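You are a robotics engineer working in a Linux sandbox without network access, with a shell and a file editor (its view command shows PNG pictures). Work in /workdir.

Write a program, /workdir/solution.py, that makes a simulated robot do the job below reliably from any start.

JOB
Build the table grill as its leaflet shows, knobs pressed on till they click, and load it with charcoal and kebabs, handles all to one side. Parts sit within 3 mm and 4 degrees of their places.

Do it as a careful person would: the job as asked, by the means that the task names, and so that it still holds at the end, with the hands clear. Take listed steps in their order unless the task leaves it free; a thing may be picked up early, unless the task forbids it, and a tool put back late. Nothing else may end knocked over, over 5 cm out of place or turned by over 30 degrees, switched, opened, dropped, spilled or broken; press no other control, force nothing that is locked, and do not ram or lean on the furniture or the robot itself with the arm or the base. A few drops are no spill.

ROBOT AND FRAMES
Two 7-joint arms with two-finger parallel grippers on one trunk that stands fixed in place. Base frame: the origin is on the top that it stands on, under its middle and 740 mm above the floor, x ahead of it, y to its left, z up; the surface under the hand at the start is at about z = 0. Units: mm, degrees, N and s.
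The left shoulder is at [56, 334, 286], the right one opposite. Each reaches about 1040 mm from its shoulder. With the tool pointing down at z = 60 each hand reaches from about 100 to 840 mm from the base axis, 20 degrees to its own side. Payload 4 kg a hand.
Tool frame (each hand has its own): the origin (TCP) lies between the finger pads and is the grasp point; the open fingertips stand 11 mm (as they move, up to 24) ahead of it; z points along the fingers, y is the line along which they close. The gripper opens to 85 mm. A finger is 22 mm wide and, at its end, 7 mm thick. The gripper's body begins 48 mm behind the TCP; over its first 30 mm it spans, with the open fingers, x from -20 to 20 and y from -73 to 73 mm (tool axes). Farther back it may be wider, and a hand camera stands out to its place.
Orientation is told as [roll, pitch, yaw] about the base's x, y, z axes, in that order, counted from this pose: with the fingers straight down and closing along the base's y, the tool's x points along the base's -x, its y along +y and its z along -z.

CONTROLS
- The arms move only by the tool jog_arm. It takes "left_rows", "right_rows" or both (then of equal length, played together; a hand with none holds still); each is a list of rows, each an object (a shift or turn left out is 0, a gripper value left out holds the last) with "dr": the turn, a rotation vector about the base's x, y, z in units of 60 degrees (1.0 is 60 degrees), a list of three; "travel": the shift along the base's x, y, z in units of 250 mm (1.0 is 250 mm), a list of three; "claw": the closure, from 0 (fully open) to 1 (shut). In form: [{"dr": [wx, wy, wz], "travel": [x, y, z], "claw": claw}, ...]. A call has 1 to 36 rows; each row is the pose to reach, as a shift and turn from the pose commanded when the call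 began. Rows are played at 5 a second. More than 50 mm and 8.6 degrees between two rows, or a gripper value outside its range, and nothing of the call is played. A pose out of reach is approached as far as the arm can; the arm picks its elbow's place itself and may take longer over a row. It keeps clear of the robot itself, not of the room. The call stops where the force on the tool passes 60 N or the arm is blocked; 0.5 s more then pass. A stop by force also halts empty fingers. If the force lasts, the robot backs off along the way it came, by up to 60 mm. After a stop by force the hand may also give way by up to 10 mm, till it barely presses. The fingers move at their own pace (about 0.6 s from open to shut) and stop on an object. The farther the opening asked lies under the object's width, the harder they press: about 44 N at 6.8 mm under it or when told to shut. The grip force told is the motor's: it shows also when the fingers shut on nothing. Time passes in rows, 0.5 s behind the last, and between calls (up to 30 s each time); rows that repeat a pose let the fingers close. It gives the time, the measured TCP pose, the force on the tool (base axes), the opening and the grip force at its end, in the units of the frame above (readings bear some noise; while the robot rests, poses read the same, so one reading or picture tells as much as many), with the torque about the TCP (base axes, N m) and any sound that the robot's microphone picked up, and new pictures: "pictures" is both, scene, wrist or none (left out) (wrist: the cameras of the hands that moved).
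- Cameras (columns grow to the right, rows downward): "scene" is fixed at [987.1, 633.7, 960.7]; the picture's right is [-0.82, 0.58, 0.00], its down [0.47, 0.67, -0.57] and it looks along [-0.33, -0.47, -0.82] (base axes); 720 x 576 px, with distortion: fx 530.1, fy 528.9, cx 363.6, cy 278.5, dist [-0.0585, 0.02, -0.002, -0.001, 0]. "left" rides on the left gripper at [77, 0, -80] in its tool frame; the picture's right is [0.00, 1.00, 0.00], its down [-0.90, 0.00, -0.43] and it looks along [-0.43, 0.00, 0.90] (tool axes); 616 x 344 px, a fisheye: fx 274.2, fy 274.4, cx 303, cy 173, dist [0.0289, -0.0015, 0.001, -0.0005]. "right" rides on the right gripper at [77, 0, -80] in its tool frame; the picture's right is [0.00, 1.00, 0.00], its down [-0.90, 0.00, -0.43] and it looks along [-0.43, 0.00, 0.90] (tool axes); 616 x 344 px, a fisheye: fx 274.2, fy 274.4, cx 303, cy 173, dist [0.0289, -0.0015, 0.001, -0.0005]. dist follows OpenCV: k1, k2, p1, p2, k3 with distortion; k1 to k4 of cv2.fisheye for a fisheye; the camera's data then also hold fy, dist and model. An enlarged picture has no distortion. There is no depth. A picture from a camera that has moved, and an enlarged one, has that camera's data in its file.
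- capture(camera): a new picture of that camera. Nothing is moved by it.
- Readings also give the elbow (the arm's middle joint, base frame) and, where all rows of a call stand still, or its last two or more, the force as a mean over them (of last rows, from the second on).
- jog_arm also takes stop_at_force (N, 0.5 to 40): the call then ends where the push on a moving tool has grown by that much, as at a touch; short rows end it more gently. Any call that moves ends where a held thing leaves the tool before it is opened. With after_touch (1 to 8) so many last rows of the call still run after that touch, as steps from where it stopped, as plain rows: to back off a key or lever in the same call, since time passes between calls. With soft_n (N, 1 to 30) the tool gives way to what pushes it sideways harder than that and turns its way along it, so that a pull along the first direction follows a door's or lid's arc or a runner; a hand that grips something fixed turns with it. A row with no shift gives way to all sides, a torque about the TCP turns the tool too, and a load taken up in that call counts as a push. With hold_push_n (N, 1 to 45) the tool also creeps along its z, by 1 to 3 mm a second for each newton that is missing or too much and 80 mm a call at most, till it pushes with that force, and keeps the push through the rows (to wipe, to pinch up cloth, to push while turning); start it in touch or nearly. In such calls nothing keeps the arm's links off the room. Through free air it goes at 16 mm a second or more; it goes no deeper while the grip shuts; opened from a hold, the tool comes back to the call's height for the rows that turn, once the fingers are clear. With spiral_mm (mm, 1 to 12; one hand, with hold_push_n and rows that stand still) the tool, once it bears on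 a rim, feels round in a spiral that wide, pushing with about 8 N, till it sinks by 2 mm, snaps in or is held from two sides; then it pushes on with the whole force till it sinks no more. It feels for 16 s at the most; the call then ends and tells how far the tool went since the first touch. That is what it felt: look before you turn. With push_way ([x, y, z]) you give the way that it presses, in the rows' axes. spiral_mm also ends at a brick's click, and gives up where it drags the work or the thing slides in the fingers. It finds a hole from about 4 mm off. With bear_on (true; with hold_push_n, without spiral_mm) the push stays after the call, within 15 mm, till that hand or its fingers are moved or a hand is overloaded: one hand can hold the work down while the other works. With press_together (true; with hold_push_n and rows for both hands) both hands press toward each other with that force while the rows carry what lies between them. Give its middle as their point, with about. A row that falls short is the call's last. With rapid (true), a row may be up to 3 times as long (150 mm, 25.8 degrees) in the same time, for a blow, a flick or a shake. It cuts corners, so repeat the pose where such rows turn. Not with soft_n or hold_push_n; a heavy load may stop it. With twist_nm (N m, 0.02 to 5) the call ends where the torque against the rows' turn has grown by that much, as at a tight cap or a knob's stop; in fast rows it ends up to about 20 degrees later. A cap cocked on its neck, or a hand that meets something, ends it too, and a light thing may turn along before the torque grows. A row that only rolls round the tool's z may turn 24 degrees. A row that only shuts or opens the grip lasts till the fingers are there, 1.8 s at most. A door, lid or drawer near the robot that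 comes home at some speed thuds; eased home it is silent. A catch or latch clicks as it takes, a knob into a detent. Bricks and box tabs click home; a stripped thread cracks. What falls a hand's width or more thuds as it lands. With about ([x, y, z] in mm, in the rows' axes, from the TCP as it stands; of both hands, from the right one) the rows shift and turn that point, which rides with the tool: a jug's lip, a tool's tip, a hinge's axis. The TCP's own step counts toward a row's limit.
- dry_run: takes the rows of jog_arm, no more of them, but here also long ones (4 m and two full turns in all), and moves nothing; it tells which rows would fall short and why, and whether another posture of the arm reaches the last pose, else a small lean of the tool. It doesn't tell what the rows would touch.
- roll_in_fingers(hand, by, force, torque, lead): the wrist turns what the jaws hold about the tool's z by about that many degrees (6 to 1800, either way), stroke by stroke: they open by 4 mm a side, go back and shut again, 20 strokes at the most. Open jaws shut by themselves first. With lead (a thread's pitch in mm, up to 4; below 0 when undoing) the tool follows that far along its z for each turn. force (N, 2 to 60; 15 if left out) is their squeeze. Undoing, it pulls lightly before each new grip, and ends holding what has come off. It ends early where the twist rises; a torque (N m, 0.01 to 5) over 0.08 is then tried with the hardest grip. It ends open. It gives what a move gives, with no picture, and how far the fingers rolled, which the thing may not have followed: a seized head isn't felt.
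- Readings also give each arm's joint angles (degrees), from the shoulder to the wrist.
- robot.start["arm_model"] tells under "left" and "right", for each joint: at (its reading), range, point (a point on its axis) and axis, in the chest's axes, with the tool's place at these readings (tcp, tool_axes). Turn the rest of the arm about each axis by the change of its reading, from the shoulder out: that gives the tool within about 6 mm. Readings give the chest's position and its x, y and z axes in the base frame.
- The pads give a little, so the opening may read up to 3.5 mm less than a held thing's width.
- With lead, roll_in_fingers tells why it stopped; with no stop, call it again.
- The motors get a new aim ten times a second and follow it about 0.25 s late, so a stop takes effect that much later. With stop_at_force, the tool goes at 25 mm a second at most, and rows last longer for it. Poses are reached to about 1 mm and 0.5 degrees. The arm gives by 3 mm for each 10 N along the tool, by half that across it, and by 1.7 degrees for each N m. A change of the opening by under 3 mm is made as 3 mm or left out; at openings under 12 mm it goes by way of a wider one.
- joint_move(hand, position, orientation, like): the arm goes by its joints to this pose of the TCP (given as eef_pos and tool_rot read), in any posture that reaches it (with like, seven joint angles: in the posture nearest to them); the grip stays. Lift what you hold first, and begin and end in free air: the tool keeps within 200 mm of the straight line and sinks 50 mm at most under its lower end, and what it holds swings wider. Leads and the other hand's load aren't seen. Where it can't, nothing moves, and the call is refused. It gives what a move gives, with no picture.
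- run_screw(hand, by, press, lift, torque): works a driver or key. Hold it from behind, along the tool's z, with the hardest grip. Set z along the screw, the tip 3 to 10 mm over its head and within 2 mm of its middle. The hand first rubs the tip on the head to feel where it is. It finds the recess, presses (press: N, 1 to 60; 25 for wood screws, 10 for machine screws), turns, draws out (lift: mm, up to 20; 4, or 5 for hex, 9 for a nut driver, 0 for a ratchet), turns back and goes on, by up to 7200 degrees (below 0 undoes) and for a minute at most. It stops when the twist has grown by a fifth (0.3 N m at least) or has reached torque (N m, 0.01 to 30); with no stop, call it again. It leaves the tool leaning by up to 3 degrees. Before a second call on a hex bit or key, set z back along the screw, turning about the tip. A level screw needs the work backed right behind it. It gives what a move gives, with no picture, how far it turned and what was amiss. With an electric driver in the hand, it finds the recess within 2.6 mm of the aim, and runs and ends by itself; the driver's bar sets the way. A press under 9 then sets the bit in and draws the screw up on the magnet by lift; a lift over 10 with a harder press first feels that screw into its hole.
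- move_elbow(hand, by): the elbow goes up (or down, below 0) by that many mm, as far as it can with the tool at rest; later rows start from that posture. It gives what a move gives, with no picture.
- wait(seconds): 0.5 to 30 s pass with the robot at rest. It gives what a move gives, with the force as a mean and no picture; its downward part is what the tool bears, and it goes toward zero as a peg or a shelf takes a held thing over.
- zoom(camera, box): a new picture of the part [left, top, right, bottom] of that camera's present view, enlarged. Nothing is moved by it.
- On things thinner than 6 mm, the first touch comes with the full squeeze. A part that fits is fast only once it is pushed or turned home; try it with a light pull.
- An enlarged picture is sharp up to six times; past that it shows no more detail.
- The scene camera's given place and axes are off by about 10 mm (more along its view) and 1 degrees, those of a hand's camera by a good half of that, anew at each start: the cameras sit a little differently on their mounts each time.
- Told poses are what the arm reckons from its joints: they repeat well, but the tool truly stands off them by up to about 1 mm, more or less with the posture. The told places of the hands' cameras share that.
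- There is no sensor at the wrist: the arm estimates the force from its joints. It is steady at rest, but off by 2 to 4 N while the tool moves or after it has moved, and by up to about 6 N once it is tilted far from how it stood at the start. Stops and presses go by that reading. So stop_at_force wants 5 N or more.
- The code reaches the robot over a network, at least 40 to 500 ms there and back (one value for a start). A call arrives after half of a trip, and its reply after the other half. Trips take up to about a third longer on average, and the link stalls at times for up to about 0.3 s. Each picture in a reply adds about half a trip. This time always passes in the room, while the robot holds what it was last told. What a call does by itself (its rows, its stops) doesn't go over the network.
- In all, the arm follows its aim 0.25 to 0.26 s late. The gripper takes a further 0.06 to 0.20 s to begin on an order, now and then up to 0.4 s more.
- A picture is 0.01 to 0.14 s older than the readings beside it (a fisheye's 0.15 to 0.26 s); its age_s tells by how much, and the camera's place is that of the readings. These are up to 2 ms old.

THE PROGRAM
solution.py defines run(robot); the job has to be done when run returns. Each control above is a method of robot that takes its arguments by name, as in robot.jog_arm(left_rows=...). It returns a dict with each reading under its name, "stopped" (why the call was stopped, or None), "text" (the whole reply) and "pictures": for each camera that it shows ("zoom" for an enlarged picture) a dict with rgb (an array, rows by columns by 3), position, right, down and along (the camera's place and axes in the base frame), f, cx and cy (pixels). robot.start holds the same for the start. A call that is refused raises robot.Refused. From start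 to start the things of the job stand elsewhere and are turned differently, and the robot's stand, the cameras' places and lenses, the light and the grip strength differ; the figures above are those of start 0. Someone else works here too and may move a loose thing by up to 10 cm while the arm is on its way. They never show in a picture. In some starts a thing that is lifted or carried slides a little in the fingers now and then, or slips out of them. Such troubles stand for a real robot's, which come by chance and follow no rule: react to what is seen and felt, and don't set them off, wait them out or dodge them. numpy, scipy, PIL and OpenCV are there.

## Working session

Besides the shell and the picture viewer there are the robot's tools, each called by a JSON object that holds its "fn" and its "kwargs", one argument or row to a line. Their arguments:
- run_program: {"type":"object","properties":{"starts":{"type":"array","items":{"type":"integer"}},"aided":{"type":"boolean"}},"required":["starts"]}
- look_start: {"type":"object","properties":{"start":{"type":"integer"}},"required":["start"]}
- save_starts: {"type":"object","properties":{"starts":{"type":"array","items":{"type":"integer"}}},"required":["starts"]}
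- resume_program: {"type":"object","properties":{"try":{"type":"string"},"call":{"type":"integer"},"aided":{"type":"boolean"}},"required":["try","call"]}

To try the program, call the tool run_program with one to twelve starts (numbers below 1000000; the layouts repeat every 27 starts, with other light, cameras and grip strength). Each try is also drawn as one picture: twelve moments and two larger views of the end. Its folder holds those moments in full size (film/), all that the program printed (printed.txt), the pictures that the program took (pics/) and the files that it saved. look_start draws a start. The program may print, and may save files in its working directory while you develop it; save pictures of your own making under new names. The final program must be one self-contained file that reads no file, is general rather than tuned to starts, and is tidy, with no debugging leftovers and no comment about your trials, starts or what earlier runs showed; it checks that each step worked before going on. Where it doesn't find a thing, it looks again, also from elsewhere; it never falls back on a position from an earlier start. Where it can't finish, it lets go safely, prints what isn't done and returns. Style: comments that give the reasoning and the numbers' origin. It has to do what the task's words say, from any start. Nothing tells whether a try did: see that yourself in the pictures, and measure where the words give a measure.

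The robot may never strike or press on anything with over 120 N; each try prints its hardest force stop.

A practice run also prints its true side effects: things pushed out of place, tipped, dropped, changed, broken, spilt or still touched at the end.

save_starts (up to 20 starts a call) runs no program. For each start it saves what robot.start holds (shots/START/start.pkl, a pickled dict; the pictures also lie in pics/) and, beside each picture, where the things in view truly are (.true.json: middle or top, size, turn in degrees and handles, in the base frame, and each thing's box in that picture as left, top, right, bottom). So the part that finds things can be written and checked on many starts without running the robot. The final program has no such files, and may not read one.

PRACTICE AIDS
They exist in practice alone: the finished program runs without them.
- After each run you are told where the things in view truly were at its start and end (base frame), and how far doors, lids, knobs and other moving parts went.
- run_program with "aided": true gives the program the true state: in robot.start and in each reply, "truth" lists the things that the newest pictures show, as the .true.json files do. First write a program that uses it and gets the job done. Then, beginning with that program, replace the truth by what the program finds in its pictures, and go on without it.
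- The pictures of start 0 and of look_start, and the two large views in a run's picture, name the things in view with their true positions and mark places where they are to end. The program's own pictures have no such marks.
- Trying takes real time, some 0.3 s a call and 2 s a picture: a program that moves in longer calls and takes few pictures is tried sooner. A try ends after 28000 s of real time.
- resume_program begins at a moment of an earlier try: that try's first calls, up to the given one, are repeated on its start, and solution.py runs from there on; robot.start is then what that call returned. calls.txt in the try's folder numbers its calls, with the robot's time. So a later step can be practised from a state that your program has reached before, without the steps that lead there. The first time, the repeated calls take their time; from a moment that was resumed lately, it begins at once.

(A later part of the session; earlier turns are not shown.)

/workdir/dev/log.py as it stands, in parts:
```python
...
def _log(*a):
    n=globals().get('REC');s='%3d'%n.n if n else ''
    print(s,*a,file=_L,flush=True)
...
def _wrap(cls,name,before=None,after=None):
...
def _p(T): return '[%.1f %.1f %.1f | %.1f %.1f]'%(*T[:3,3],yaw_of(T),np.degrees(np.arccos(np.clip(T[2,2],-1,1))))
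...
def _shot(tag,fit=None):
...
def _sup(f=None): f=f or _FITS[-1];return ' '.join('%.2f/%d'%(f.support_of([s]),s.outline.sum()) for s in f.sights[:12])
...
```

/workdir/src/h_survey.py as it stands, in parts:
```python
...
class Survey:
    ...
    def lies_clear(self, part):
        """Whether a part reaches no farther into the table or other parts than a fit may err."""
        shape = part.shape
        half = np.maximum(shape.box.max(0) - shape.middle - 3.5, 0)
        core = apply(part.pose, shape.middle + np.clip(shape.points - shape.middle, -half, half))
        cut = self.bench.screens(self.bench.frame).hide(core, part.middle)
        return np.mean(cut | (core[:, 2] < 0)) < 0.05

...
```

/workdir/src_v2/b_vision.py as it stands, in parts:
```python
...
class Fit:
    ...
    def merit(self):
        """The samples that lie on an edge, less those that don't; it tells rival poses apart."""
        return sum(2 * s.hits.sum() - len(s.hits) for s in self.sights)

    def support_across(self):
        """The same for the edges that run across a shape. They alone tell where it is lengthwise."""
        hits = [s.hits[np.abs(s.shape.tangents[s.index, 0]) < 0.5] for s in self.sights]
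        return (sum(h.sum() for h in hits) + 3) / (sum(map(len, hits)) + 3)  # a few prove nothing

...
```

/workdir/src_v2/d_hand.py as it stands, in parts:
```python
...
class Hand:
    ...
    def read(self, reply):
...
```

```bash
cd /workdir && cat src/j_job.py; cat dev/log.py dev/fault.py
```

```text
# ----------------------------------------------------------------------------
# The job.
# ----------------------------------------------------------------------------
PATIENCE = 10  # moves and troubles in a row that may pass with no further part seated


class Job:
    def __init__(self, robot):
        self.robot, self.bench = robot, Bench(robot)
        self.survey = Survey(self.bench)
        self.seats, self.steps = dict(SEATS), list(SEATS)  # the steps that are left
        self.in_work = None  # the part that was last reached for
        self.setbacks, self.failed = 0, []  # since the last progress, and the tool's poses at troubles

    def free_seats(self, kind):
        return [s for s in self.seats[kind] if not any(p.seat is s for p in self.bench.parts)]

    # --- measuring ---
    def close_pictures(self, hand, part, place):
        """The hand's picture of a part and the grill round its place, and the scene camera's."""
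        frame = self.bench.frame
        margin = 45 if part.kind == "briquette" else 25  # so that the nearest walls show
        x, y, z = part.corners(place).T
        near = box((x.min() - margin, x.max() + margin), (y.min() - margin, y.max() + margin), (z.min(), POST_TOP))
        return [self.bench.picture(hand, np.r_[part.corners(), apply(frame.pose, near)]),
                self.bench.picture(None, np.r_[part.corners(), frame.corners()])]

    def measure(self, pictures, part, shift, angle, hand=None):
        """Fit a part and the frame together, as they stand in the first of some pictures.

        The part may be off by a shift and an angle, in the hand that holds it or else
        on the frame. False if it isn't there."""
        bench, frame = self.bench, self.bench.frame
        # Seen from above, the walls hide most of the frame, and their tops stand in for it.
        marks = [(frame, frame.shape)] + [(p, p.shape.above(60)) for p in bench.parts if p.seat is not None
                                          and "wall" in p.kind and part.kind in ("briquette", "kebab")]
        for spread in (1.0, 0.3):
            unknowns = Unknowns()
            frame_move = unknowns.add(np.array([2, 2, 0.6]) * spread, np.array([0.1, 0.1, 0.5]) * spread)
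            part_move = unknowns.add(np.array(shift) * spread, np.array(angle) * spread)

            def on_frame(thing):
                within = inverse(frame.pose) @ thing.pose
                return lambda x: frame.pose @ frame_move(x) @ within

            def place(x, unmoved=on_frame(part), held=hand and inverse(hand.pose) @ part.pose):
                return hand.pose @ part_move(x) @ held if hand else unmoved(x) @ part_move(x)

            sights = []
            for picture in pictures:
                error = unknowns.add(0 if picture is pictures[0] else 1.5, 0)
                sights.append(seen_by(picture, part.shape, place, bench.screens(part), error))
                sights += [seen_by(picture, shape, on_frame(mark), bench.screens(mark), error) for mark, shape in marks]
            fit = Fit(sights, unknowns.sigma, 3000)
            of_part = sights[::len(marks) + 1]
            if fit.support_of([s for s in sights if s not in of_part]) < 0.5:
                raise Trouble("the frame isn't where it was")
            if fit.support_of(of_part) < 0.5:
                return False
            part.pose = place(fit.x)
            bench.move_frame(frame.pose @ frame_move(fit.x))
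        return True

    def sits_in(self, part, place):
        """The job allows 3 mm and 4 degrees. Some of that is left for the measuring, unless
        seating the part anew hasn't helped. Its height is measured less well, and only tells
        whether it rests on something else."""
        share = 0.77 if self.setbacks < 4 else 0.95
        shift = (part.pose - place)[:3, 3]
        return np.hypot(*shift[:2]) < 3 * share and abs(shift[2]) < 4 and apart(part.pose, place)[1] < 4 * share

    def check(self, pictures, part):
        """Measure a part on the grill, and note the seat that it sits in. False if it isn't seen."""
        part.seat = None
        if not self.measure(pictures, part, (1.5, 1.5, 0.7), (0.8, 0.8, 2)):
            return False
        for seat, turned in itertools.product(self.free_seats(part.kind), turns(part.kind)):
            if self.sits_in(part, self.bench.frame.pose @ seat @ turned):
                part.seat = seat
        return True

    def review(self, kind):
        """Check all parts of a kind that are on the grill, from three sides. For a knob
        only its click counts."""
        parts = [p for p in self.bench.all(kind) if self.bench.on_grill(p) and kind != "knob"]
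        if parts:
            pictures, _ = self.bench.look_closely(parts, self.bench.frame)
            for part in parts:
                if not self.check(pictures, part):
                    self.in_work = part
                    raise Trouble(f"a {kind} isn't in its place")

    # --- picking ---
    def locate(self, hand, part):
        """Fit a part that lies before the hand. Returns how far its corners were off."""
        before, found = part.corners(), copy.copy(part)
        fit = fit_lying(found, [self.bench.picture(hand, before)], self.bench.screens(part), 4)
        if fit.count < 8:
            return 0.0  # hidden from here; the grip will tell
        if fit.support < 0.6 or fit.support_across() < 0.35:
            raise Trouble(f"a {part.kind} isn't where it was")
        part.pose = found.pose
        return np.linalg.norm(part.corners() - before, axis=1).max()

    def pick(self, hand, grip, part):
        opening = self.bench.opening(grip, part)
        self.bench.go(hand, backed(part.pose @ grip.tool, HOVER), opening)
        # A part that is far off may have been caught on the move, and is looked at again.
        if not any(self.locate(hand, part) < 6 for _ in range(3)):
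            raise Trouble(f"a {part.kind} doesn't lie still")
        at = part.pose @ grip.tool
        if not hand.play([backed(at, HOVER - 10), at, at], stop_at_force=TOUCH):
            raise Trouble(f"the fingers met something over a {part.kind}")
        if self.locate(hand, part) > 5:
            raise Trouble(f"a {part.kind} has moved from between the fingers")
        hand.set_gap(grip.shut)
        if not hand.grips(grip.width):
            hand.set_gap(opening)
            raise Trouble(f"the fingers missed a {part.kind}")
        part.home, part.grip = part.pose, grip
        hand.load, hand.hold = part, inverse(grip.tool)

    # --- placing ---
    def lower(self, hand, T):
        """Feel down to a pose with a part. Returns how far above it the hand came to rest."""
        hand.feel_down(raised(T, -1))
        if not hand.grips(hand.load.grip.width):
            raise Trouble(f"a {hand.load.kind} has slipped out of the fingers")
        return hand.pose[2, 3] - T[2, 3]

    def let_go(self, hand, rise):
        grip, hand.load = hand.load.grip, None
        hand.set_gap(grip.parting)
        if not hand.travel([backed(hand.pose, rise)]):
            raise Trouble("the hand didn't come free")

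    def set_down(self, hand, place):
        part, at = hand.load, place @ inverse(hand.hold)
        self.bench.go(hand, raised(at, HOVER))
        self.lower(hand, at)
        self.let_go(hand, HOVER)
        part.pose = place

    def lower_onto_seat(self, hand, place, rise, aside, slack):
        """Aim a held part at its place, or a little aside of it, and lower it. False if it
        stops short by more than the slack."""
        bench, part = self.bench, hand.load
        bench.go(hand, raised(bench.frame.pose @ place @ inverse(hand.hold), rise))
        # The pads fix a part across them; along them it can slide and swivel.
        pictures = self.close_pictures(hand, part, place)
        if not any(self.measure(pictures, part, (3 * k, 0.4, 3 * k), (1.0, 4 * k, 0.7), hand) for k in (1, 3)):
            raise Trouble(f"a {part.kind} is no longer in the fingers as it was")
        hand.hold = inverse(hand.pose) @ part.pose
        at = bench.frame.pose @ place @ inverse(hand.hold)
        at = shifted(at, aside[0] * np.cross(at[:3, 1], -UP) + aside[1] * at[:3, 1])
        hand.travel([raised(at, rise - 5)])
        # A part that is stopped by a mouth's edge often slips in with that stop, so it is lowered twice.
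        return any(self.lower(hand, at) < slack for _ in range(2))

    def press_home(self, hand, knob):
        """Press a knob till it clicks, with the shut fingertips; in the grip it would slide."""
        hand.set_gap(0)
        room, (lean, yaw) = self.bench.room(hand, knob), lean_and_yaw(hand.pose)
        for share in (0, 0.25, 0.5, 0.75, 1):  # as upright as the reach and the room allow
            T = tool_at((0, 0, 0), yaw, share * lean)
            tips = apply(T, np.vstack(pads(0)))
            lowest = tips[tips[:, 2] < tips[:, 2].min() + 1].mean(0)
            at = shifted(T, apply(knob.pose, (0, 0, KNOB_HEIGHT)) - lowest)
            if hand.strain(raised(at, 30)) < 0.6 and room.clearance(at, 0) > 10:
                break
        for push in (35, 45, 45):  # a push fit takes up to 45 N
            hand.travel([raised(at, 20), raised(at, 8)])
            hand.play([raised(at, -6)], stop_at_force=TOUCH)
            # The arm spreads under the push. Unless the tool gives way to that, the
            # knob is pushed sideways too, and jams on its pin.
            hand.play([hand.aim] * 8, hold_push_n=push, push_way=[0, 0, -1], soft_n=3)
            hand.travel([raised(hand.pose, HOVER)])
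            if "snap" in hand.heard:
                return
        raise Trouble("a knob doesn't click")

    def seat(self, hand, seat, place):
        bench, part, hand.heard = self.bench, hand.load, ""
        # The aim is least sure along the tool's x, which the hand's camera sees foreshortened.
        for tries, aside in enumerate(((0, 0), (1.1, 0), (-1.1, 0), (0, 0), (0, 1), (0, -1))):
            # A part that misses is caught 8 mm or more too high; only pan and grate can rest on something
            # lower. Heights are measured to 3 mm, so after three tries the check has the last word.
            slack = 2.8 if part.kind in ("pan", "grate") and tries < 3 else 6.5
            if self.lower_onto_seat(hand, place, clear_of_grill(part.kind, seat), aside, slack):
                break
        else:
            raise Trouble(f"a {part.kind} doesn't go into its place")
        self.let_go(hand, 30 if part.kind == "knob" else HOVER)
        part.pose = bench.frame.pose @ place
        if part.kind == "knob":
            self.press_home(hand, part)
            part.seat = seat
        elif not self.check(self.close_pictures(hand, part, place), part) or part.seat is None:
            self.review(part.kind)

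    # --- the steps ---
    def choose_handle_side(self, planner, kebabs):
        """The handles may point to either side; take the one that the arms manage better."""
        self.seats["kebab"] = min(([seat @ pose(yaw=yaw) for seat in SEATS["kebab"]] for yaw in (0, 180)),
                                  key=lambda seats: sum(m.cost if m else 20 for m in planner.direct(kebabs, seats)))

    def move_one(self, kind):
        """Bring a loose part of a kind to a seat, or nearer to that."""
        bench, planner = self.bench, Planner(self.bench, kind, self.failed)
        loose = [p for p in bench.all(kind) if p.seat is None]
        if not loose:
            raise Trouble(f"a {kind} isn't to be seen")
        if kind == "kebab" and len(self.free_seats(kind)) == len(NOTCHES):
            self.choose_handle_side(planner, loose)
        # A part that lies astray on the grill would be in the others' way, so it comes first.
        loose, seats = [p for p in loose if bench.on_grill(p)][:1] or loose, self.free_seats(kind)
        # The hardest seat gets the first choice of parts.
        direct = max(filter(None, planner.direct(loose, seats)), key=lambda m: m.cost, default=None)
        move = direct or planner.by_way_of_table(loose, seats[0])
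        if move is None:
            self.in_work = loose[0]  # it may have been seen wrongly
            raise Trouble(f"no hand can bring a {kind} to its place")
        part = self.in_work = move.pick.item
        part.pose, place = part.pose @ move.pick.turned, move.place.item @ move.place.turned
        try:
            self.pick(move.hand, move.grip, part)
            if direct:
                self.seat(move.hand, move.place.item, place)
            else:
                self.set_down(move.hand, place)
        except Trouble:
            self.failed.append(move.hand.pose)
            raise

    def free_hands(self):
        """Put back what is still held, and lift the hands over all that may have fallen."""
        for hand in self.bench.hands:
            part = hand.load
            if part and hand.grips(part.grip.width):
                self.set_down(hand, part.home)
            elif part:
                hand.load, part.pose = None, part.home
            hand.travel([hand.drawn_in(raised(hand.aim, max(0, 190 - hand.aim[2, 3])))])

    def recover(self):
        kind = self.steps[0]
        self.free_hands()
        self.survey.look_again(self.in_work, kind, self.free_seats(kind))
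        self.in_work = None
        if any(p.seat is None and self.bench.on_grill(p) for p in self.bench.all(kind)):
            self.review(kind)

    def advance(self):
        kind = self.steps[0]
        if self.free_seats(kind):
            self.move_one(kind)
        else:
            if kind in ("briquette", "kebab"):  # they lie loose, so one may have shifted another
                self.review(kind)
            if not self.free_seats(kind):
                self.steps.pop(0)

    def work(self):
        progress, lost = 0, False
        while self.steps and self.setbacks < PATIENCE:
            self.setbacks += 1
            try:
                if not self.survey.done:
                    self.survey.first_look()
                elif lost:
                    self.recover()
                lost = False
                self.advance()
            except (Trouble, self.robot.Refused) as trouble:
                print("Trouble:", str(trouble).split(";")[0])
                lost = True
            reached = sum(p.seat is not None for p in self.bench.parts) + len(SEATS) - len(self.steps)
            if reached > progress:
                progress, self.setbacks, self.failed = reached, 0, []

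    def withdraw(self):
        """End with the hands empty and clear. A part that can't be put back is lowered where it is."""
        for _ in range(3):
            try:
                self.free_hands()
                return self.bench.park(*self.bench.hands)
            except (Trouble, self.robot.Refused):
                for hand in filter(lambda h: h.load, self.bench.hands):
                    hand.feel_down(raised(hand.pose, -hand.load.corners()[:, 2].min()))
                    hand.set_gap(hand.load.grip.parting)


def run(robot):
    job = Job(robot)
    try:
        job.work()
    finally:
        job.withdraw()
        print("Not done: " + ", ".join(f"{len(job.free_seats(kind))} x {kind}" for kind in job.steps)
              if job.steps else "The grill is built and loaded.")
# ---- development only: logs what the program does ----
import time as _t
_L=open('dev.log','w') if __name__!='dv' else None
def _log(*a):
    n=globals().get('REC');s='%3d'%n.n if n else ''
    print(s,*a,file=_L,flush=True)
_FITS=[];_S={}
def _wrap(cls,name,before=None,after=None):
    f=getattr(cls,name)
    def g(*a,**k):
        if before: before(*a,**k)
        try: r=f(*a,**k)
        except Trouble as e:
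            if not hasattr(e,'told'): e.told=1;_log('TROUBLE in',name,str(e)[:110],_sup() if _FITS else '',_FITS and '%.2f'%_FITS[-1].support_across());_shot('trouble')
            raise
        if after: after(r,*a,**k)
        return r
    setattr(cls,name,g)
def _p(T): return '[%.1f %.1f %.1f | %.1f %.1f]'%(*T[:3,3],yaw_of(T),np.degrees(np.arccos(np.clip(T[2,2],-1,1))))
def _f(v): return '['+' '.join('%.1f'%x for x in v)+']'
def _shot(tag,fit=None):
    fit=fit or (_FITS and _FITS[-1])
    if not fit or not fit.sights: return
    out={}
    for s in fit.sights:
        im=out.setdefault(id(s.picture),(255*(np.clip(s.picture.smooth[:,:,::-1],0,255)/255.)**.7).astype(np.uint8).copy())
        for p,h in zip(s.pixels,getattr(s,'hits',np.zeros(len(s.pixels)))): cv2.circle(im,tuple(np.round(p*16).astype(int)),16,(0,255,0) if h else (0,0,255),-1,cv2.LINE_AA,4)
    ims=list(out.values())[:3];H=max(i.shape[0] for i in ims)
    import os;os.makedirs('fits',exist_ok=True)
    cv2.imwrite('fits/%04d_%s.jpg'%(REC.n,tag),np.hstack([np.pad(i,((0,H-i.shape[0]),(0,0),(0,0))) for i in ims]))
_wrap(Fit,'__init__',after=lambda r,s,*a,**k:(_FITS.append(s),len(_FITS)>45 and _FITS.pop(0)))
def _sup(f=None): f=f or _FITS[-1];return ' '.join('%.2f/%d'%(f.support_of([s]),s.outline.sum()) for s in f.sights[:12])
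def _play(r,h,poses,gap=None,**o):
    heard=REC.last.get('heard') or ''
    if o or not r or heard or gap in (0,8.5):
        _log('   play',h.side[0],o and list(o.values()),'stop=%s'%str(h.stopped)[:70] if not r else '',heard,'err',_f(h.pose[:3,3]-poses[-1][:3,3]),'F',_f(h.force),'M',_f(np.array(REC.last[h.side+'_ft_torque'])*10),'gap',h.gap,'G %.0f'%h.squeeze)
_wrap(Hand,'play',after=_play)
_wrap(Hand,'swing_elbow',lambda h,p:_S.update(e=h.elbow.copy(),f=h.elbow_fault(h.angles,p),T=h.pose),lambda r,h,p:_log('   swing',h.side,_f(_S['e']),'->',_f(h.elbow),'fault %.0f -> %.0f'%(_S['f'],h.elbow_fault(h.angles,p))))
def _rd(r,h,reply):
    import re
    m=re.findall(r'.*leant.*',reply.get('text',''))
    if m: _log('   LEANT',m,_f(h.elbow))
_wrap(Hand,'read',after=_rd)
_wrap(Bench,'drive',after=lambda r,b,h,T,g:apart(h.pose,T)[0]>2 and _log('   drive missed',_f(h.pose[:3,3]-T[:3,3])))
_sg=Survey.suggest
def _suggest(s,k,c,p,o,lift=0):
    r=sorted(_sg(s,k,c,p,o,lift),key=lambda r:-r[0]);_log('suggest',k,lift,' '.join('%.2f'%a+_f([*q.pose[:2,3],yaw_of(q.pose)]) for a,q in r[:c+1]));return r
Survey.suggest=_suggest
_wrap(Survey,'find_leaflet',after=lambda r,s,*a:_log('leaflet',[_p(p.pose) for p in s.bench.all('leaflet')]))
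_wrap(Survey,'calibrate',after=lambda r,s:_log('calibrated',_p(s.bench.frame.pose),[_f(h.camera.offset) for h in s.bench.hands]))
_wrap(Survey,'find_frame_again',lambda s,p:_S.update(F=s.bench.frame.pose),lambda r,s,p:_log('frame again',_f(difference(_S['F'],s.bench.frame.pose)),'%.2f'%_FITS[-1].support))
_wrap(Survey,'is_there',after=lambda r,s,p,pics:(not r or _FITS[-1].support<.7) and _log('   is_there',r,p.kind,_p(p.pose),'%.2f %.2f'%(_FITS[-1].support,_FITS[-1].support_across()),'tone',_S.get('tone')))
def _tone(r,s,part,pictures):
    t,v=tone_at((part.samples()+part.middle)/2,LOOKS[part.kind].tone,pictures,s.bench.cover(part.kind,part));_S['tone']='%.2f'%(t@v/max(v.sum(),1))
    if r and t@v<.45*v.sum(): _log('   weak tone',part.kind,_S['tone'])
_wrap(Survey,'has_its_tone',after=_tone)
def _insp(r,s,p):
    n=len(ways_to_lie(p));fs=_FITS[-3*n:][2::3];best=max(fs,key=lambda f:f.merit())
    _log('inspect',r,p.kind,_p(_S['I']),'->',_p(p.pose),_sup(best),'tone',_S.get('tone'),'merits',[int(f.merit()) for f in fs],'cpu %.0f'%_t.process_time());_shot('inspect',best)
_wrap(Survey,'inspect',lambda s,p:_S.update(I=p.pose),_insp)
def _b4pick(j,h,g,p): _S['T']=p.pose.copy();_log('PICK',p.kind,h.side,_p(p.pose),'lean %.0f'%tilt_of(p.pose@g.tool),'/ %.0f'%np.degrees(np.arccos(-g.tool[2,2])),'w',g.width,'cpu %.0f'%_t.process_time())
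_wrap(Job,'pick',_b4pick,lambda r,j,h,g,p:(_log('   picked; moved',_f(difference(_S['T'],p.pose)),_sup()),_shot('pick')))
def _b4m(j,pics,p,*a): _S['T']=p.pose.copy();_S['F']=j.bench.frame.pose.copy();_S['piv']=a[2].pose.copy() if len(a)>2 else None
def _true_off(p,place):
    tr=REC.last.get('truth',[]);fr=[t for t in tr if 'frame' in t['name']]
    c=p.middle;near=[t for t in tr if np.linalg.norm(t['centre']-c)<12 and p.kind.split()[0][:4] in t['name']]
    if not fr or not near: return ''
    f=pose(*fr[0]['centre'][:2],0,fr[0]['yaw']+180*(abs(wrap(fr[0]['yaw']-yaw_of(_S['J'].bench.frame.pose)))>90));d=apply(inverse(f),near[0]['centre'])-p.corners(place).mean(0)
    return 'TRUE '+_f(d)+' (meas '+_f(apply(inverse(_S['J'].bench.frame.pose),c)-p.corners(place).mean(0))+') tilt %s'%near[0].get('tilt')
def _am(r,j,pics,p,*a):
    F=j.bench.frame.pose;h=[h for h in j.bench.hands if h.load is p];_S['J']=j
    place=min((s@t for s in j.seats[p.kind] for t in turns(p.kind)),key=lambda s:sum(apart(F@s,p.pose)))
    _log('   measure',('in hand '+_f(difference(_S['piv'],p.pose@inverse(_S['T'])@_S['piv']))+' F '+_f(h[0].force)) if h else ('REVIEW ' if len(pics)>2 else 'SEATED ')+_f(difference(F@place,p.pose))+' '+_true_off(p,place),'frame',_f(difference(_S['F'],F)[[0,1,2,5]]),_sup(),'' if r else 'LOST');_shot('held' if h else 'seated%d'%len(_FITS[-1].sights) if len(pics)<3 else 'review%d'%(p.middle[1]))
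_wrap(Job,'measure',_b4m,_am)
def _al(r,j,h,p): _log('   locate %.1f'%r,_f(difference(_S['L'],p.pose)[[0,1,5]]),_sup(),'across %.2f'%_FITS[-1].support_across())
_wrap(Job,'locate',lambda j,h,p:_S.update(L=p.pose.copy()),_al)
_TR=[]
def _truth(r):
    for t in r.get('truth',[]):
        v=np.r_[t['centre'],t['yaw'] or 0,t.get('tilt') or 0]
        if not any(n==t['name'] and np.abs(v-o).max()<2.5 for n,o in _TR):
            _TR.append((t['name'],v))
            if REC.n>45: _log('      ~',t['name'],_f(v))
for _n in ('advance','recover'): _wrap(Job,_n)
_wrap(Survey,'first_look')
_wrap(Job,'set_down',lambda j,h,p:_log('   down at',_p(p)))
_wrap(Job,'seat',lambda j,h,s,p:_log('   to',_p(p)))
def _layout(r,s):
    import pickle;b=s.bench
    pickle.dump(dict(parts=[(p.kind,p.pose) for p in b.parts],holders=[(p.kind,p.pose) for p in b.holders],table=b.table.parts),open('layout.pkl','wb'))
_wrap(Survey,'first_look',after=_layout)
# ---- development only: lets parts drop early in their carry ----
FAULTS={'pan':1,'grate':1,'knob':2,'briquette':2,'kebab':2};ROWS=(3,10)
_F={'armed':None}
def _fpick(r,j,h,g,p):
    if 'rng' not in _F: _F['rng']=np.random.default_rng(int(abs(REC.start['left_eef_pos'][0]*10+REC.start['pictures']['scene']['position'][0]*1000)))
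    left=len(j.free_seats(p.kind));n=FAULTS.get(p.kind,0)
    if n and _F['rng'].random()<n/left and p.__dict__.get('dropped') is None and not _F.get('just'):
        FAULTS[p.kind]-=1;_F['armed']=(h,g,int(_F['rng'].integers(*ROWS)));_F['just']=1
    else: _F['just']=0
_wrap(Job,'pick',after=_fpick)
_ga=Recorder.__getattr__
def _fga(s,name):
    call=_ga(s,name)
    if name!='jog_arm' or not _F['armed']: return call
    def faulty(**kw):
        h,g,k=_F['armed'];key=h.side+'_rows'
        if key not in kw or len(kw)>1: return call(**kw)
        _F['armed']=None;rows=kw[key][:k+2];k=min(k,len(rows)-1)
        for row in rows[k-1:]: row['claw']=1-min(g.width+8,85)/85
        call(**{key:rows})
        r=dict(call(**{key:[{'claw':1-g.shut/85}]*2}));r['stopped']='stopped in row %d: INJECTED drop'%k
        return r
    return faulty
Recorder.__getattr__=_fga
```

```bash
cd /workdir && python - <<'E'
s=open('dev/log.py').read()
old=s[s.index("def _insp(r,s,p):"):s.index("_wrap(Survey,'inspect'")]
new='''_ff=fit_freely
def fit_freely(*a):
    _S['best']=_ff(*a);return _S['best']
def _insp(r,s,p):
    best=_S['best']
    _log('inspect',r,p.kind,_p(_S['I']),'->',_p(p.pose),_sup(best),'across %.2f'%best.support_across(),'tone',_S.get('tone'),'merit',int(best.merit()),'clear',s.lies_clear(p),'cpu %.0f'%_t.process_time());_shot('inspect',best)
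'''
open('dev/log.py','w').write(s.replace(old,new))
E
cat t61.py; cat build.py; cat t62.py; nproc; free -g
```

```text
# t61.py RUN: replays a record with its own solution; runs the new askew search and the new free fit beside the old ones
import sys,os,glob,copy,time,numpy as np
run=os.path.abspath('runs/'+sys.argv[1]);d='/tmp/mock'+sys.argv[1];os.makedirs(d,exist_ok=True);what=sys.argv[3]
new={'__name__':'n'};exec(''.join(open(p).read() for p in sorted(glob.glob('src/*.py'))),new)
old=open(run+'/solution.py').read();os.chdir(d);g={'__name__':'m'};exec(old,g)
S=g['Survey'];os_=S.search;P=g['_p']
def conv(s):
    b=new['Bench'].__new__(new['Bench']);b.__dict__.update(s.bench.__dict__);n=new['Survey'](b);n.rounds=s.rounds;n.done=True;return n
TR={}
ot=g['_truth']
def tr(r):
    ot(r)
    for t in r.get('truth',[]): TR.setdefault(t['name'],[]).append((g['REC'].n,t))
g['_truth']=tr
def truth(p):
    c=[t for k,v in TR.items() if p.kind.split()[0][:4] in k for n,t in v if n>g['REC'].n-14]
    t=min(c,key=lambda t:np.linalg.norm(t['centre']-p.middle),default=None)
    return t and 'TRUE d=%s yaw %s tilt %s'%(np.round(p.middle-t['centre']),t['yaw'],t.get('tilt'))
def search(s,kind,pics,seats=()):
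    if 's' in what and s.done and g['COUNTS'][kind]>len(s.bench.all(kind)) and kind not in g['LIFTS']:
        t=time.time();n=conv(s);r,p=n.suggest_askew(kind,pics);print(g['REC'].n,'askew',kind,'%.2f'%r,P(p.pose),truth(p),n.has_room(p),n.has_its_tone(p,pics),'%.0fs'%(time.time()-t),flush=True)
    return os_(s,kind,pics,seats)
S.search=search
B=g['Bench'];ol=B.look_closely;K={}
def lc(b,parts,*a): K['r']=ol(b,parts,*a);return K['r']
B.look_closely=lc;oi=S.inspect
def insp(s,p):
    q=new['Part'](p.kind,p.pose.copy());r=oi(s,p)
    if 'i' in what:
        t=time.time();n=conv(s);f=new['fit_freely'](q,*K['r'],s.bench.screens())
        print(g['REC'].n,'inspect',p.kind,r,P(p.pose),'new',P(q.pose),'%.2f %.2f'%(f.support,f.support_across()),'clear',n.lies_clear(q),truth(q),'%.0fs'%(time.time()-t),flush=True)
    return r
S.inspect=insp
g['REC']=g['Recorder'](None,run+'/trace.pkl',int(sys.argv[2]),False)
sys.stdout=type('O',(),{'write':lambda s,t:t.startswith(('Trouble','the ','a ','no ')) or sys.__stdout__.write(t),'flush':lambda s:sys.__stdout__.flush()})()
try: g['_run'](g['REC'])
except g['EndOfRecord'] as e: print('end of record')
import sys,glob
parts=sorted(glob.glob('src/*.py'))
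if len(sys.argv)>1 and sys.argv[1]=='--only': 
    parts=[p for p in parts if p[4] in sys.argv[2]]; extra=sys.argv[3:]
else: extra=sys.argv[1:]
open('solution.py','w').write(''.join(open(p).read() for p in parts)+''.join('\n\n'+open(p).read() for p in extra))
# t62.py KIND N seed RUN...: Monte Carlo of the planner with one part of a kind astray
import sys,glob,pickle,time,numpy as np
g={'__name__':'n'};exec(''.join(open(p).read() for p in sorted(glob.glob('src/*.py'))),g);globals().update({k:v for k,v in g.items() if k[0]!='_'})
np.set_printoptions(precision=0,suppress=True)
class Rb: pass
def bench(run):
    r=Rb();r.start=pickle.load(open('shots/3/start.pkl','rb'));b=Bench(r);L=pickle.load(open(f'{run}/layout.pkl','rb'))
    b.parts=[Part(*p) for p in L['parts']];b.holders=[Part(*p) for p in L['holders']];b.table=Solids(L['table']);return b
def upto(b,kind,rng):
    for k,seats in SEATS.items():
        ps=b.all(k);seats=list(seats)
        if k==kind:
            i=rng.permutation(len(ps));j=rng.permutation(len(ps))
            for a,c in zip(i[1:],j[1:]): ps[a].pose,ps[a].seat=b.frame.pose@seats[c],seats[c]
            return ps[i[0]],seats[j[0]]
        for p,s in zip(ps,seats): p.pose,p.seat=b.frame.pose@s,s
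def free(b,p,T,m):
    pts=apply(T,np.r_[p.shape.points,p.shape.box*.9+p.shape.middle*.1]);S=b.screens(p)+sum((h.shape.at(h.pose) for h in b.holders),Solids())
    others=np.vstack([apply(q.pose,q.shape.points) for q in b.parts if q is not p]);c=apply(T,p.shape.middle)
    f=apply(inverse(b.frame.pose),pts)
    return S.distance(pts).min()>m and Solids.of([apply(T,p.shape.corners)]).distance(others).min()>m and c[0]<840 and -415<c[1]<570 and pts[:,1].min()>-430 and not np.any((abs(f[:,0])<137)&(abs(f[:,1])<77))
def astray(b,p,rng):
    while True:
        a=rng.uniform(0,2*np.pi);d=np.array([np.cos(a),np.sin(a),0])
        if p.kind=='knob':   # rolls till it meets something
            rest=[pose(),KNOB_ON_SIDE,KNOB_ON_SIDE,KNOB_ON_SIDE,KNOB_ON_TOP][rng.integers(5)];T=pose(*p.pose[:2,3],0,rng.uniform(0,360))@rest
            if not free(b,p,T,0): continue
            for _ in range(int(rng.uniform(0,150)/3)):
                if not free(b,p,shifted(T,3*d),0): break
                T=shifted(T,3*d)
            return T
        T=shifted(p.pose@pose(yaw=rng.normal()*12),d*rng.uniform(30,100))
        if free(b,p,T,3): return T
if __name__=='__main__':
    kind,N,seed=sys.argv[1],int(sys.argv[2]),int(sys.argv[3]);rng=np.random.default_rng(seed);runs=[r[:-11] for r in glob.glob('runs/*/layout.pkl')];res=[];t0=time.time()
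    for n in range(N):
        run=runs[rng.integers(len(runs))];b=bench(run);p,seat=upto(b,kind,rng);p.pose=T0=astray(b,p,rng);o=''
        for step in range(6):
            pl=Planner(b,kind,[pose(9999)]*step*0);m=pl.direct([p],[seat])[0]
            if m: break
            m=pl.by_way_of_table([p],seat)
            if not m: step=-1;break
            p.pose=m.place.item;o+=' %.0f'%np.degrees(np.arccos(p.pose[2,2]))
        res.append(step)
        if step<0 or step>3: print(run[5:],'steps',step,o,apply(T0,p.shape.middle),'z',T0[:3,2].round(1).tolist(),'yaw %.0f'%yaw_of(T0),'in frame',apply(inverse(b.frame.pose),p.middle),'picks',len(pl.picks(pl.ways+pl.spare_ways,[p])),flush=True)
    print(kind,dict(zip(*map(np.ndarray.tolist,np.unique(res,return_counts=True)))),'%.0f s'%(time.time()-t0))
2
               total        used        free      shared  buff/cache   available
Mem:               3           0           3           0           0           3
Swap:              0           0           0
```

```bash
cd /workdir && (timeout 550 python t61.py 029_start58 310 i > /tmp/c1.txt 2>&1 &) ; timeout 550 python t61.py 029_start60 575 i > /tmp/c2.txt 2>&1; sleep 5; cat /tmp/c1.txt /tmp/c2.txt
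```

```text
 
93 inspect pan True [700.7 -78.7 3.5 | 79.3 8.8] new [705.3 -74.9 16.7 | 79.8 8.9] 0.86 1.00 clear True TRUE d=[-0. -0. -0.] yaw 80.0 tilt 9 3s
105 inspect briquette False [461.8 497.3 0.3 | -4.9 8.0] new [452.4 499.1 2.1 | -4.6 12.5] 0.72 0.41 clear False TRUE d=[-307.  292.    2.] yaw 97.0 tilt 0 2s
114 inspect briquette True [437.9 324.1 -4.6 | 175.8 10.4] new [436.8 334.3 -0.1 | 175.0 8.6] 0.71 0.50 clear False TRUE d=[-253.  187.    0.] yaw 84.0 tilt 0 3s
125 inspect briquette False [215.8 636.1 61.9 | -1.2 4.1] new [212.0 618.3 43.8 | 0.2 3.1] 0.51 0.29 clear True TRUE d=[-478.  474.   44.] yaw 84.0 tilt 0 2s
 
163 inspect pan True [700.8 -78.5 3.8 | 79.3 8.6] new [705.3 -74.8 17.0 | 79.8 8.9] 0.90 0.99 clear True TRUE d=[ 0. -0. -0.] yaw 80.0 tilt 9 3s
175 inspect briquette True [458.1 333.3 -6.8 | -4.7 10.8] new [437.2 341.4 3.3 | -4.7 35.1] 0.70 0.57 clear False TRUE d=[-254.  188.    1.] yaw 84.0 tilt 0 2s
185 inspect briquette False [454.1 525.2 -0.1 | -4.1 18.2] new [455.0 524.4 4.8 | -4.8 46.3] 0.73 0.46 clear False TRUE d=[-305.  310.    1.] yaw 97.0 tilt 0 2s
194 inspect briquette True [477.8 335.0 -1.7 | -4.5 4.1] new [466.6 330.6 -14.1 | -4.6 15.8] 0.59 0.37 clear False TRUE d=[-223.  190.  -14.] yaw 84.0 tilt 0 2s
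 
end of record
 
89 inspect pan True [702.5 -223.4 4.9 | 102.6 7.0] new [702.4 -223.4 5.1 | 102.6 7.0] 0.92 0.89 clear True TRUE d=[-1.  1. -0.] yaw -78.0 tilt 6 3s
 
143 inspect grate True [470.7 390.2 1.3 | 47.8 0.1] new [470.7 390.2 1.3 | 47.8 0.1] 0.76 0.89 clear True TRUE d=[-0.  0.  4.] yaw 48.0 tilt 0 3s
 
212 inspect long wall True [534.7 -255.7 10.1 | 82.7 5.8] new [534.7 -255.7 10.1 | 82.7 5.8] 0.90 0.94 clear True TRUE d=[ 0.  1. -0.] yaw 83.0 tilt 6 4s
 
268 inspect short wall True [615.8 -266.8 11.5 | 82.6 5.6] new [615.8 -266.8 11.5 | 82.6 5.6] 0.90 0.96 clear True TRUE d=[-1.  1.  1.] yaw 83.0 tilt 6 2s
 
305 inspect short wall True [575.3 -260.7 11.6 | 82.8 6.3] new [575.3 -260.7 11.6 | 82.8 6.3] 0.86 0.90 clear True TRUE d=[0. 1. 1.] yaw 83.0 tilt 6 2s
 
end of record
```

```bash
cd /workdir && ls runs | wc -l && ls runs | tail -50 | tr '\n' ' '; echo; cat ev.sh; grep -h -A1 -E "TROUBLE" runs/02[3-8]*/dev.log | grep TROUBLE | sed -E 's/^ *[0-9]+ //' | cut -c1-70 | sort | uniq -c | sort -rn | head -40
```

```text
76
016_start1 016_start2 016_start3 017_start10 017_start11 017_start4 017_start5 017_start6 017_start7 017_start8 017_start9 018_start12 018_start13 018_start14 018_start15 018_start16 018_start17 018_start18 018_start19 018_start7 018_start8 019_start11 019_start13 019_start16 019_start7 020_start12 021_start12 022_start12 023_start12 024_start12 024_start18 024_start19 024_start7 025_start7 026_start7 027_start7 028_start47 028_start48 028_start49 028_start50 028_start51 028_start52 028_start53 028_start54 029_start55 029_start56 029_start57 029_start58 029_start59 029_start60 
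#!/bin/bash
# ev.sh RUN FROM TO: the events of a run
awk -v a=${2:-0} -v b=${3:-9999} '$1>=a && $1<=b' runs/$1/dev.log | grep "PICK\|TROUBLE\|inspect\|down at\|is_there False\|LOST" | sed 's/ (.* hand): the held thing.*//; s/  */ /g; s/merits.*//; s/ cpu.*//; s/TROUBLE in /T:/' | cut -c1-${4:-140}
      2 TROUBLE in drive the right arm was stopped in row 4 (right hand): the 
      1 TROUBLE in seat a pan doesn't go into its place 0.96/92 0.97/192 1.00/
      1 TROUBLE in seat a knob doesn't click 1.00/41 0.87/104 1.00/15 0.81/324
      1 TROUBLE in pick a grate has moved from between the fingers 0.81/105 0.
      1 TROUBLE in locate a short wall isn't where it was 0.56/50 0.61
      1 TROUBLE in locate a knob isn't where it was 0.00/40 0.07
      1 TROUBLE in locate a grate isn't where it was 0.94/158 0.27
      1 TROUBLE in locate a grate isn't where it was 0.76/165 0.09
      1 TROUBLE in locate a grate isn't where it was 0.11/100 0.37
      1 TROUBLE in locate a grate isn't where it was 0.10/92 0.60
      1 TROUBLE in locate a grate isn't where it was 0.00/75 0.07
      1 TROUBLE in drive the left arm was stopped in row 7 (left hand): the he
      1 TROUBLE in drive the left arm was stopped in row 6 (left hand): the he
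      1 TROUBLE in drive the left arm was stopped in row 17 (left hand): the h
      1 TROUBLE in advance a knob isn't to be seen 1.00/42 1.00/42 1.00/40 0.9
      1 TROUBLE in advance a knob isn't to be seen 1.00/42 1.00/31 1.00/40 0.9
      1 TROUBLE in advance a knob isn't to be seen 1.00/42 0.93/42 1.00/40 0.9
      1 TROUBLE in advance a knob isn't to be seen 1.00/42 0.82/28 0.97/40 0.9
      1 TROUBLE in advance a knob isn't to be seen 1.00/11 1.00/42 1.00/40 0.9
      1 TROUBLE in advance a knob isn't to be seen 0.98/42 1.00/42 1.00/40 1.0
      1 TROUBLE in advance a knob isn't to be seen 0.88/42 1.00/42 1.00/42 0.9
      1 TROUBLE in advance a knob isn't to be seen 0.88/42 0.95/42 1.00/42 0.9
      1 TROUBLE in advance a knob isn't to be seen 0.88/42 0.81/27 0.93/40 0.9
```

```bash
cd /workdir && for r in runs/02[3-8]*; do awk -v r=$r '/PICK/{p=$0} /TROUBLE in (locate|pick)/{print r, p; f=1} f&&/inspect True/{print "      ", substr($0,1,110); f=0}' $r/dev.log; done | cut -c1-150
```

```text
runs/024_start12  80 PICK grate left [378.7 407.9 0.0 | -162.4 0.0] lean 6 / 6 w 3 cpu 33
       114 inspect True grate [336.2 343.1 0.0 | 15.4 0.0] -> [336.3 343.6 3.2 | 15.4 0.2] 0.58/144 1.00/144 0.75/144
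runs/024_start19 315 PICK short wall left [522.7 11.4 18.1 | -104.1 7.1] lean 7 / 0 w 3 cpu 76
       351 inspect True short wall [663.7 -252.5 10.0 | 87.4 0.0] -> [655.8 -253.3 11.2 | 88.4 5.6] 0.77/142 0.96/142
runs/024_start19 377 PICK knob left [641.7 18.9 0.0 | -90.0 0.0] lean 6 / 6 w 25 cpu 98
       409 inspect True knob [590.2 2.9 0.0 | 0.0 0.0] -> [589.4 2.4 1.3 | -0.0 0.8] 1.00/40 1.00/40 1.00/40 tone 0.7
runs/028_start48  66 PICK grate left [343.7 420.3 0.0 | 1.7 0.0] lean 6 / 6 w 3 cpu 36
        99 inspect True grate [283.2 464.0 0.0 | 2.4 0.0] -> [283.6 465.9 0.0 | 2.2 0.2] 0.61/144 0.72/144 0.81/144 t
runs/028_start48  99 PICK grate left [283.6 465.9 0.0 | 2.2 0.2] lean 12 / 12 w 3 cpu 46
       147 inspect True grate [279.2 475.8 15.0 | 3.4 0.0] -> [279.7 465.8 0.3 | 2.2 0.1] 0.85/144 0.76/144 0.41/144 
runs/028_start48 147 PICK grate left [279.7 465.8 0.3 | -177.8 0.1] lean 12 / 12 w 3 cpu 59
       183 inspect True grate [276.6 464.7 0.0 | 2.6 0.0] -> [264.2 465.1 0.3 | 2.2 0.2] 0.70/144 1.00/144 1.00/144 t
runs/028_start52  71 PICK grate left [471.7 379.8 0.0 | -87.8 0.0] lean 0 / 0 w 3 cpu 37
       108 inspect True grate [476.1 462.2 0.0 | 92.4 0.0] -> [475.2 462.6 0.1 | 92.5 0.2] 0.92/144 1.00/144 0.67/144
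runs/028_start54  68 PICK grate left [460.6 417.0 0.0 | -102.1 0.0] lean 0 / 0 w 3 cpu 37
       101 inspect True grate [517.1 458.7 0.0 | 77.5 0.0] -> [517.0 460.0 0.3 | 77.6 0.3] 1.00/196 0.99/196 0.89/144awk: fatal: cannot open file `runs/023_start12/dev.log' for reading: No such file or directory
awk: fatal: cannot open file `runs/025_start7/dev.log' for reading: No such file or directory
awk: fatal: cannot open file `runs/026_start7/dev.log' for reading: No such file or directory
awk: fatal: cannot open file `runs/027_start7/dev.log' for reading: No such file or directory
```

```bash
cd /workdir && ls shots | tr '\n' ' '; ls shots/3 shots/3/pics; python - <<'E'
import json,glob,numpy as np
for d in sorted(glob.glob('shots/*'),key=lambda s:int(s.split('/')[1])):
    seen={}
    for f in glob.glob(d+'/**/*.true.json',recursive=True):
        j=json.load(open(f)); j=j if isinstance(j,list) else j.get('things',j)
        for t in j:
            if any(k in t['name'] for k in('pan','grate','frame')): seen[t['name']]=(np.round(t.get('centre',t.get('middle')))[:2].tolist(),t.get('yaw'))
    print(d,sorted(seen.items()))
E
```

```text
0 1 10 11 12 13 14 15 16 17 18 19 2 20 21 22 23 24 25 26 27 28 29 3 30 31 32 33 34 35 36 37 38 39 4 5 6 7 8 9 shots/3:
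pics
start.pkl

shots/3/pics:
000_left.json
000_left.png
000_left.true.json
000_right.json
000_right.png
000_right.true.json
000_scene.json
000_scene.png
000_scene.true.json
shots/0 [('black grill frame', ([524.0, 100.0], 94.0)), ('iron coal grate', ([460.0, 417.0], 78.0)), ('steel ash pan', ([761.0, -270.0], 88.0))]
shots/1 [('black grill frame', ([552.0, 88.0], 91.0)), ('iron coal grate', ([471.0, 393.0], 100.0)), ('steel ash pan', ([733.0, -227.0], 116.0))]
shots/2 [('black grill frame', ([524.0, 92.0], 97.0)), ('iron coal grate', ([432.0, 405.0], 86.0)), ('steel ash pan', ([754.0, -221.0], -83.0))]
shots/3 [('black grill frame', ([496.0, 108.0], -91.0)), ('iron coal grate', ([371.0, 387.0], 168.0)), ('steel ash pan', ([777.0, -235.0], 89.0))]
shots/4 [('black grill frame', ([551.0, 76.0], 84.0)), ('iron coal grate', ([464.0, 415.0], 85.0)), ('steel ash pan', ([760.0, -193.0], 97.0))]
shots/5 [('black grill frame', ([550.0, 94.0], 90.0)), ('iron coal grate', ([382.0, 427.0], -85.0)), ('steel ash pan', ([751.0, -252.0], 81.0))]
shots/6 [('black grill frame', ([550.0, 80.0], 90.0)), ('iron coal grate', ([458.0, 439.0], 88.0)), ('steel ash pan', ([720.0, -277.0], -88.0))]
shots/7 [('black grill frame', ([554.0, 63.0], 90.0)), ('iron coal grate', ([403.0, 387.0], 11.0)), ('steel ash pan', ([752.0, -245.0], 104.0))]
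shots/8 [('black grill frame', ([565.0, 109.0], 90.0)), ('iron coal grate', ([467.0, 427.0], -100.0)), ('steel ash pan', ([698.0, -279.0], 90.0))]
shots/9 [('black grill frame', ([582.0, 99.0], 89.0)), ('iron coal grate', ([476.0, 382.0], 89.0)), ('steel ash pan', ([754.0, -233.0], -73.0))]
shots/10 [('black grill frame', ([536.0, 64.0], 89.0)), ('iron coal grate', ([360.0, 440.0], 62.0)), ('steel ash pan', ([744.0, -276.0], 80.0))]
shots/11 [('black grill frame', ([554.0, 97.0], 87.0)), ('iron coal grate', ([481.0, 385.0], 94.0)), ('steel ash pan', ([750.0, -291.0], 90.0))]
shots/12 [('black grill frame', ([563.0, 101.0], 91.0)), ('iron coal grate', ([379.0, 409.0], 18.0)), ('steel ash pan', ([770.0, -292.0], 93.0))]
shots/13 [('black grill frame', ([534.0, 80.0], 96.0)), ('iron coal grate', ([443.0, 372.0], 81.0)), ('steel ash pan', ([727.0, -232.0], 101.0))]
shots/14 [('black grill frame', ([549.0, 65.0], 86.0)), ('iron coal grate', ([499.0, 376.0], 93.0)), ('steel ash pan', ([760.0, -214.0], 91.0))]
shots/15 [('black grill frame', ([550.0, 80.0], 90.0)), ('iron coal grate', ([459.0, 387.0], -92.0)), ('steel ash pan', ([735.0, -237.0], 65.0))]
shots/16 [('black grill frame', ([551.0, 62.0], 89.0)), ('iron coal grate', ([463.0, 441.0], -131.0)), ('steel ash pan', ([693.0, -214.0], 77.0))]
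shots/17 [('black grill frame', ([541.0, 97.0], 91.0)), ('iron coal grate', ([395.0, 445.0], -2.0)), ('steel ash pan', ([715.0, -226.0], 96.0))]
shots/18 [('black grill frame', ([550.0, 80.0], 90.0)), ('iron coal grate', ([431.0, 423.0], 166.0)), ('steel ash pan', ([729.0, -219.0], 98.0))]
shots/19 [('black grill frame', ([481.0, 75.0], -104.0)), ('iron coal grate', ([433.0, 362.0], 91.0)), ('steel ash pan', ([782.0, -240.0], 89.0))]
shots/20 [('black grill frame', ([550.0, 80.0], 90.0)), ('iron coal grate', ([365.0, 427.0], -166.0)), ('steel ash pan', ([717.0, -277.0], 88.0))]
shots/21 [('black grill frame', ([542.0, 57.0], 91.0)), ('iron coal grate', ([344.0, 423.0], -179.0)), ('steel ash pan', ([670.0, -264.0], 88.0))]
shots/22 [('black grill frame', ([587.0, 97.0], 91.0)), ('iron coal grate', ([425.0, 403.0], 178.0)), ('steel ash pan', ([779.0, -248.0], 81.0))]
shots/23 [('black grill frame', ([508.0, 102.0], -180.0)), ('iron coal grate', ([435.0, 457.0], 50.0)), ('steel ash pan', ([765.0, -236.0], 96.0))]
shots/24 [('black grill frame', ([457.0, 104.0], -94.0)), ('iron coal grate', ([448.0, 429.0], 107.0)), ('steel ash pan', ([769.0, -213.0], 92.0))]
shots/25 [('black grill frame', ([539.0, 91.0], 92.0)), ('iron coal grate', ([471.0, 378.0], 92.0)), ('steel ash pan', ([762.0, -241.0], 90.0))]
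shots/26 [('black grill frame', ([519.0, 67.0], 89.0)), ('iron coal grate', ([472.0, 407.0], -80.0)), ('steel ash pan', ([762.0, -307.0], 84.0))]
shots/27 [('black grill frame', ([524.0, 100.0], 94.0)), ('iron coal grate', ([460.0, 417.0], 78.0)), ('steel ash pan', ([761.0, -269.0], 88.0))]
shots/28 [('black grill frame', ([552.0, 88.0], 91.0)), ('iron coal grate', ([471.0, 393.0], 100.0)), ('steel ash pan', ([733.0, -227.0], 116.0))]
shots/29 [('black grill frame', ([524.0, 92.0], 97.0)), ('iron coal grate', ([432.0, 405.0], 86.0)), ('steel ash pan', ([754.0, -221.0], -83.0))]
shots/30 [('black grill frame', ([496.0, 108.0], -91.0)), ('iron coal grate', ([371.0, 387.0], 168.0)), ('steel ash pan', ([777.0, -235.0], 89.0))]
shots/31 [('black grill frame', ([551.0, 76.0], 84.0)), ('iron coal grate', ([464.0, 415.0], 85.0)), ('steel ash pan', ([760.0, -193.0], 97.0))]
shots/32 [('black grill frame', ([550.0, 94.0], 90.0)), ('iron coal grate', ([382.0, 427.0], -85.0)), ('steel ash pan', ([751.0, -251.0], 81.0))]
shots/33 [('black grill frame', ([550.0, 80.0], 90.0)), ('iron coal grate', ([458.0, 439.0], 88.0)), ('steel ash pan', ([720.0, -277.0], -88.0))]
shots/34 [('black grill frame', ([554.0, 63.0], 90.0)), ('iron coal grate', ([403.0, 387.0], 11.0)), ('steel ash pan', ([752.0, -245.0], 104.0))]
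shots/35 [('black grill frame', ([565.0, 109.0], 90.0)), ('iron coal grate', ([467.0, 427.0], -100.0)), ('steel ash pan', ([698.0, -279.0], 90.0))]
shots/36 [('black grill frame', ([582.0, 99.0], 89.0)), ('iron coal grate', ([476.0, 382.0], 89.0)), ('steel ash pan', ([754.0, -233.0], -73.0))]
shots/37 [('black grill frame', ([536.0, 64.0], 89.0)), ('iron coal grate', ([360.0, 440.0], 62.0)), ('steel ash pan', ([744.0, -276.0], 80.0))]
shots/38 [('black grill frame', ([554.0, 97.0], 87.0)), ('iron coal grate', ([481.0, 385.0], 94.0)), ('steel ash pan', ([750.0, -291.0], 90.0))]
shots/39 [('black grill frame', ([563.0, 101.0], 91.0)), ('iron coal grate', ([379.0, 409.0], 18.0)), ('steel ash pan', ([770.0, -292.0], 93.0))]
```

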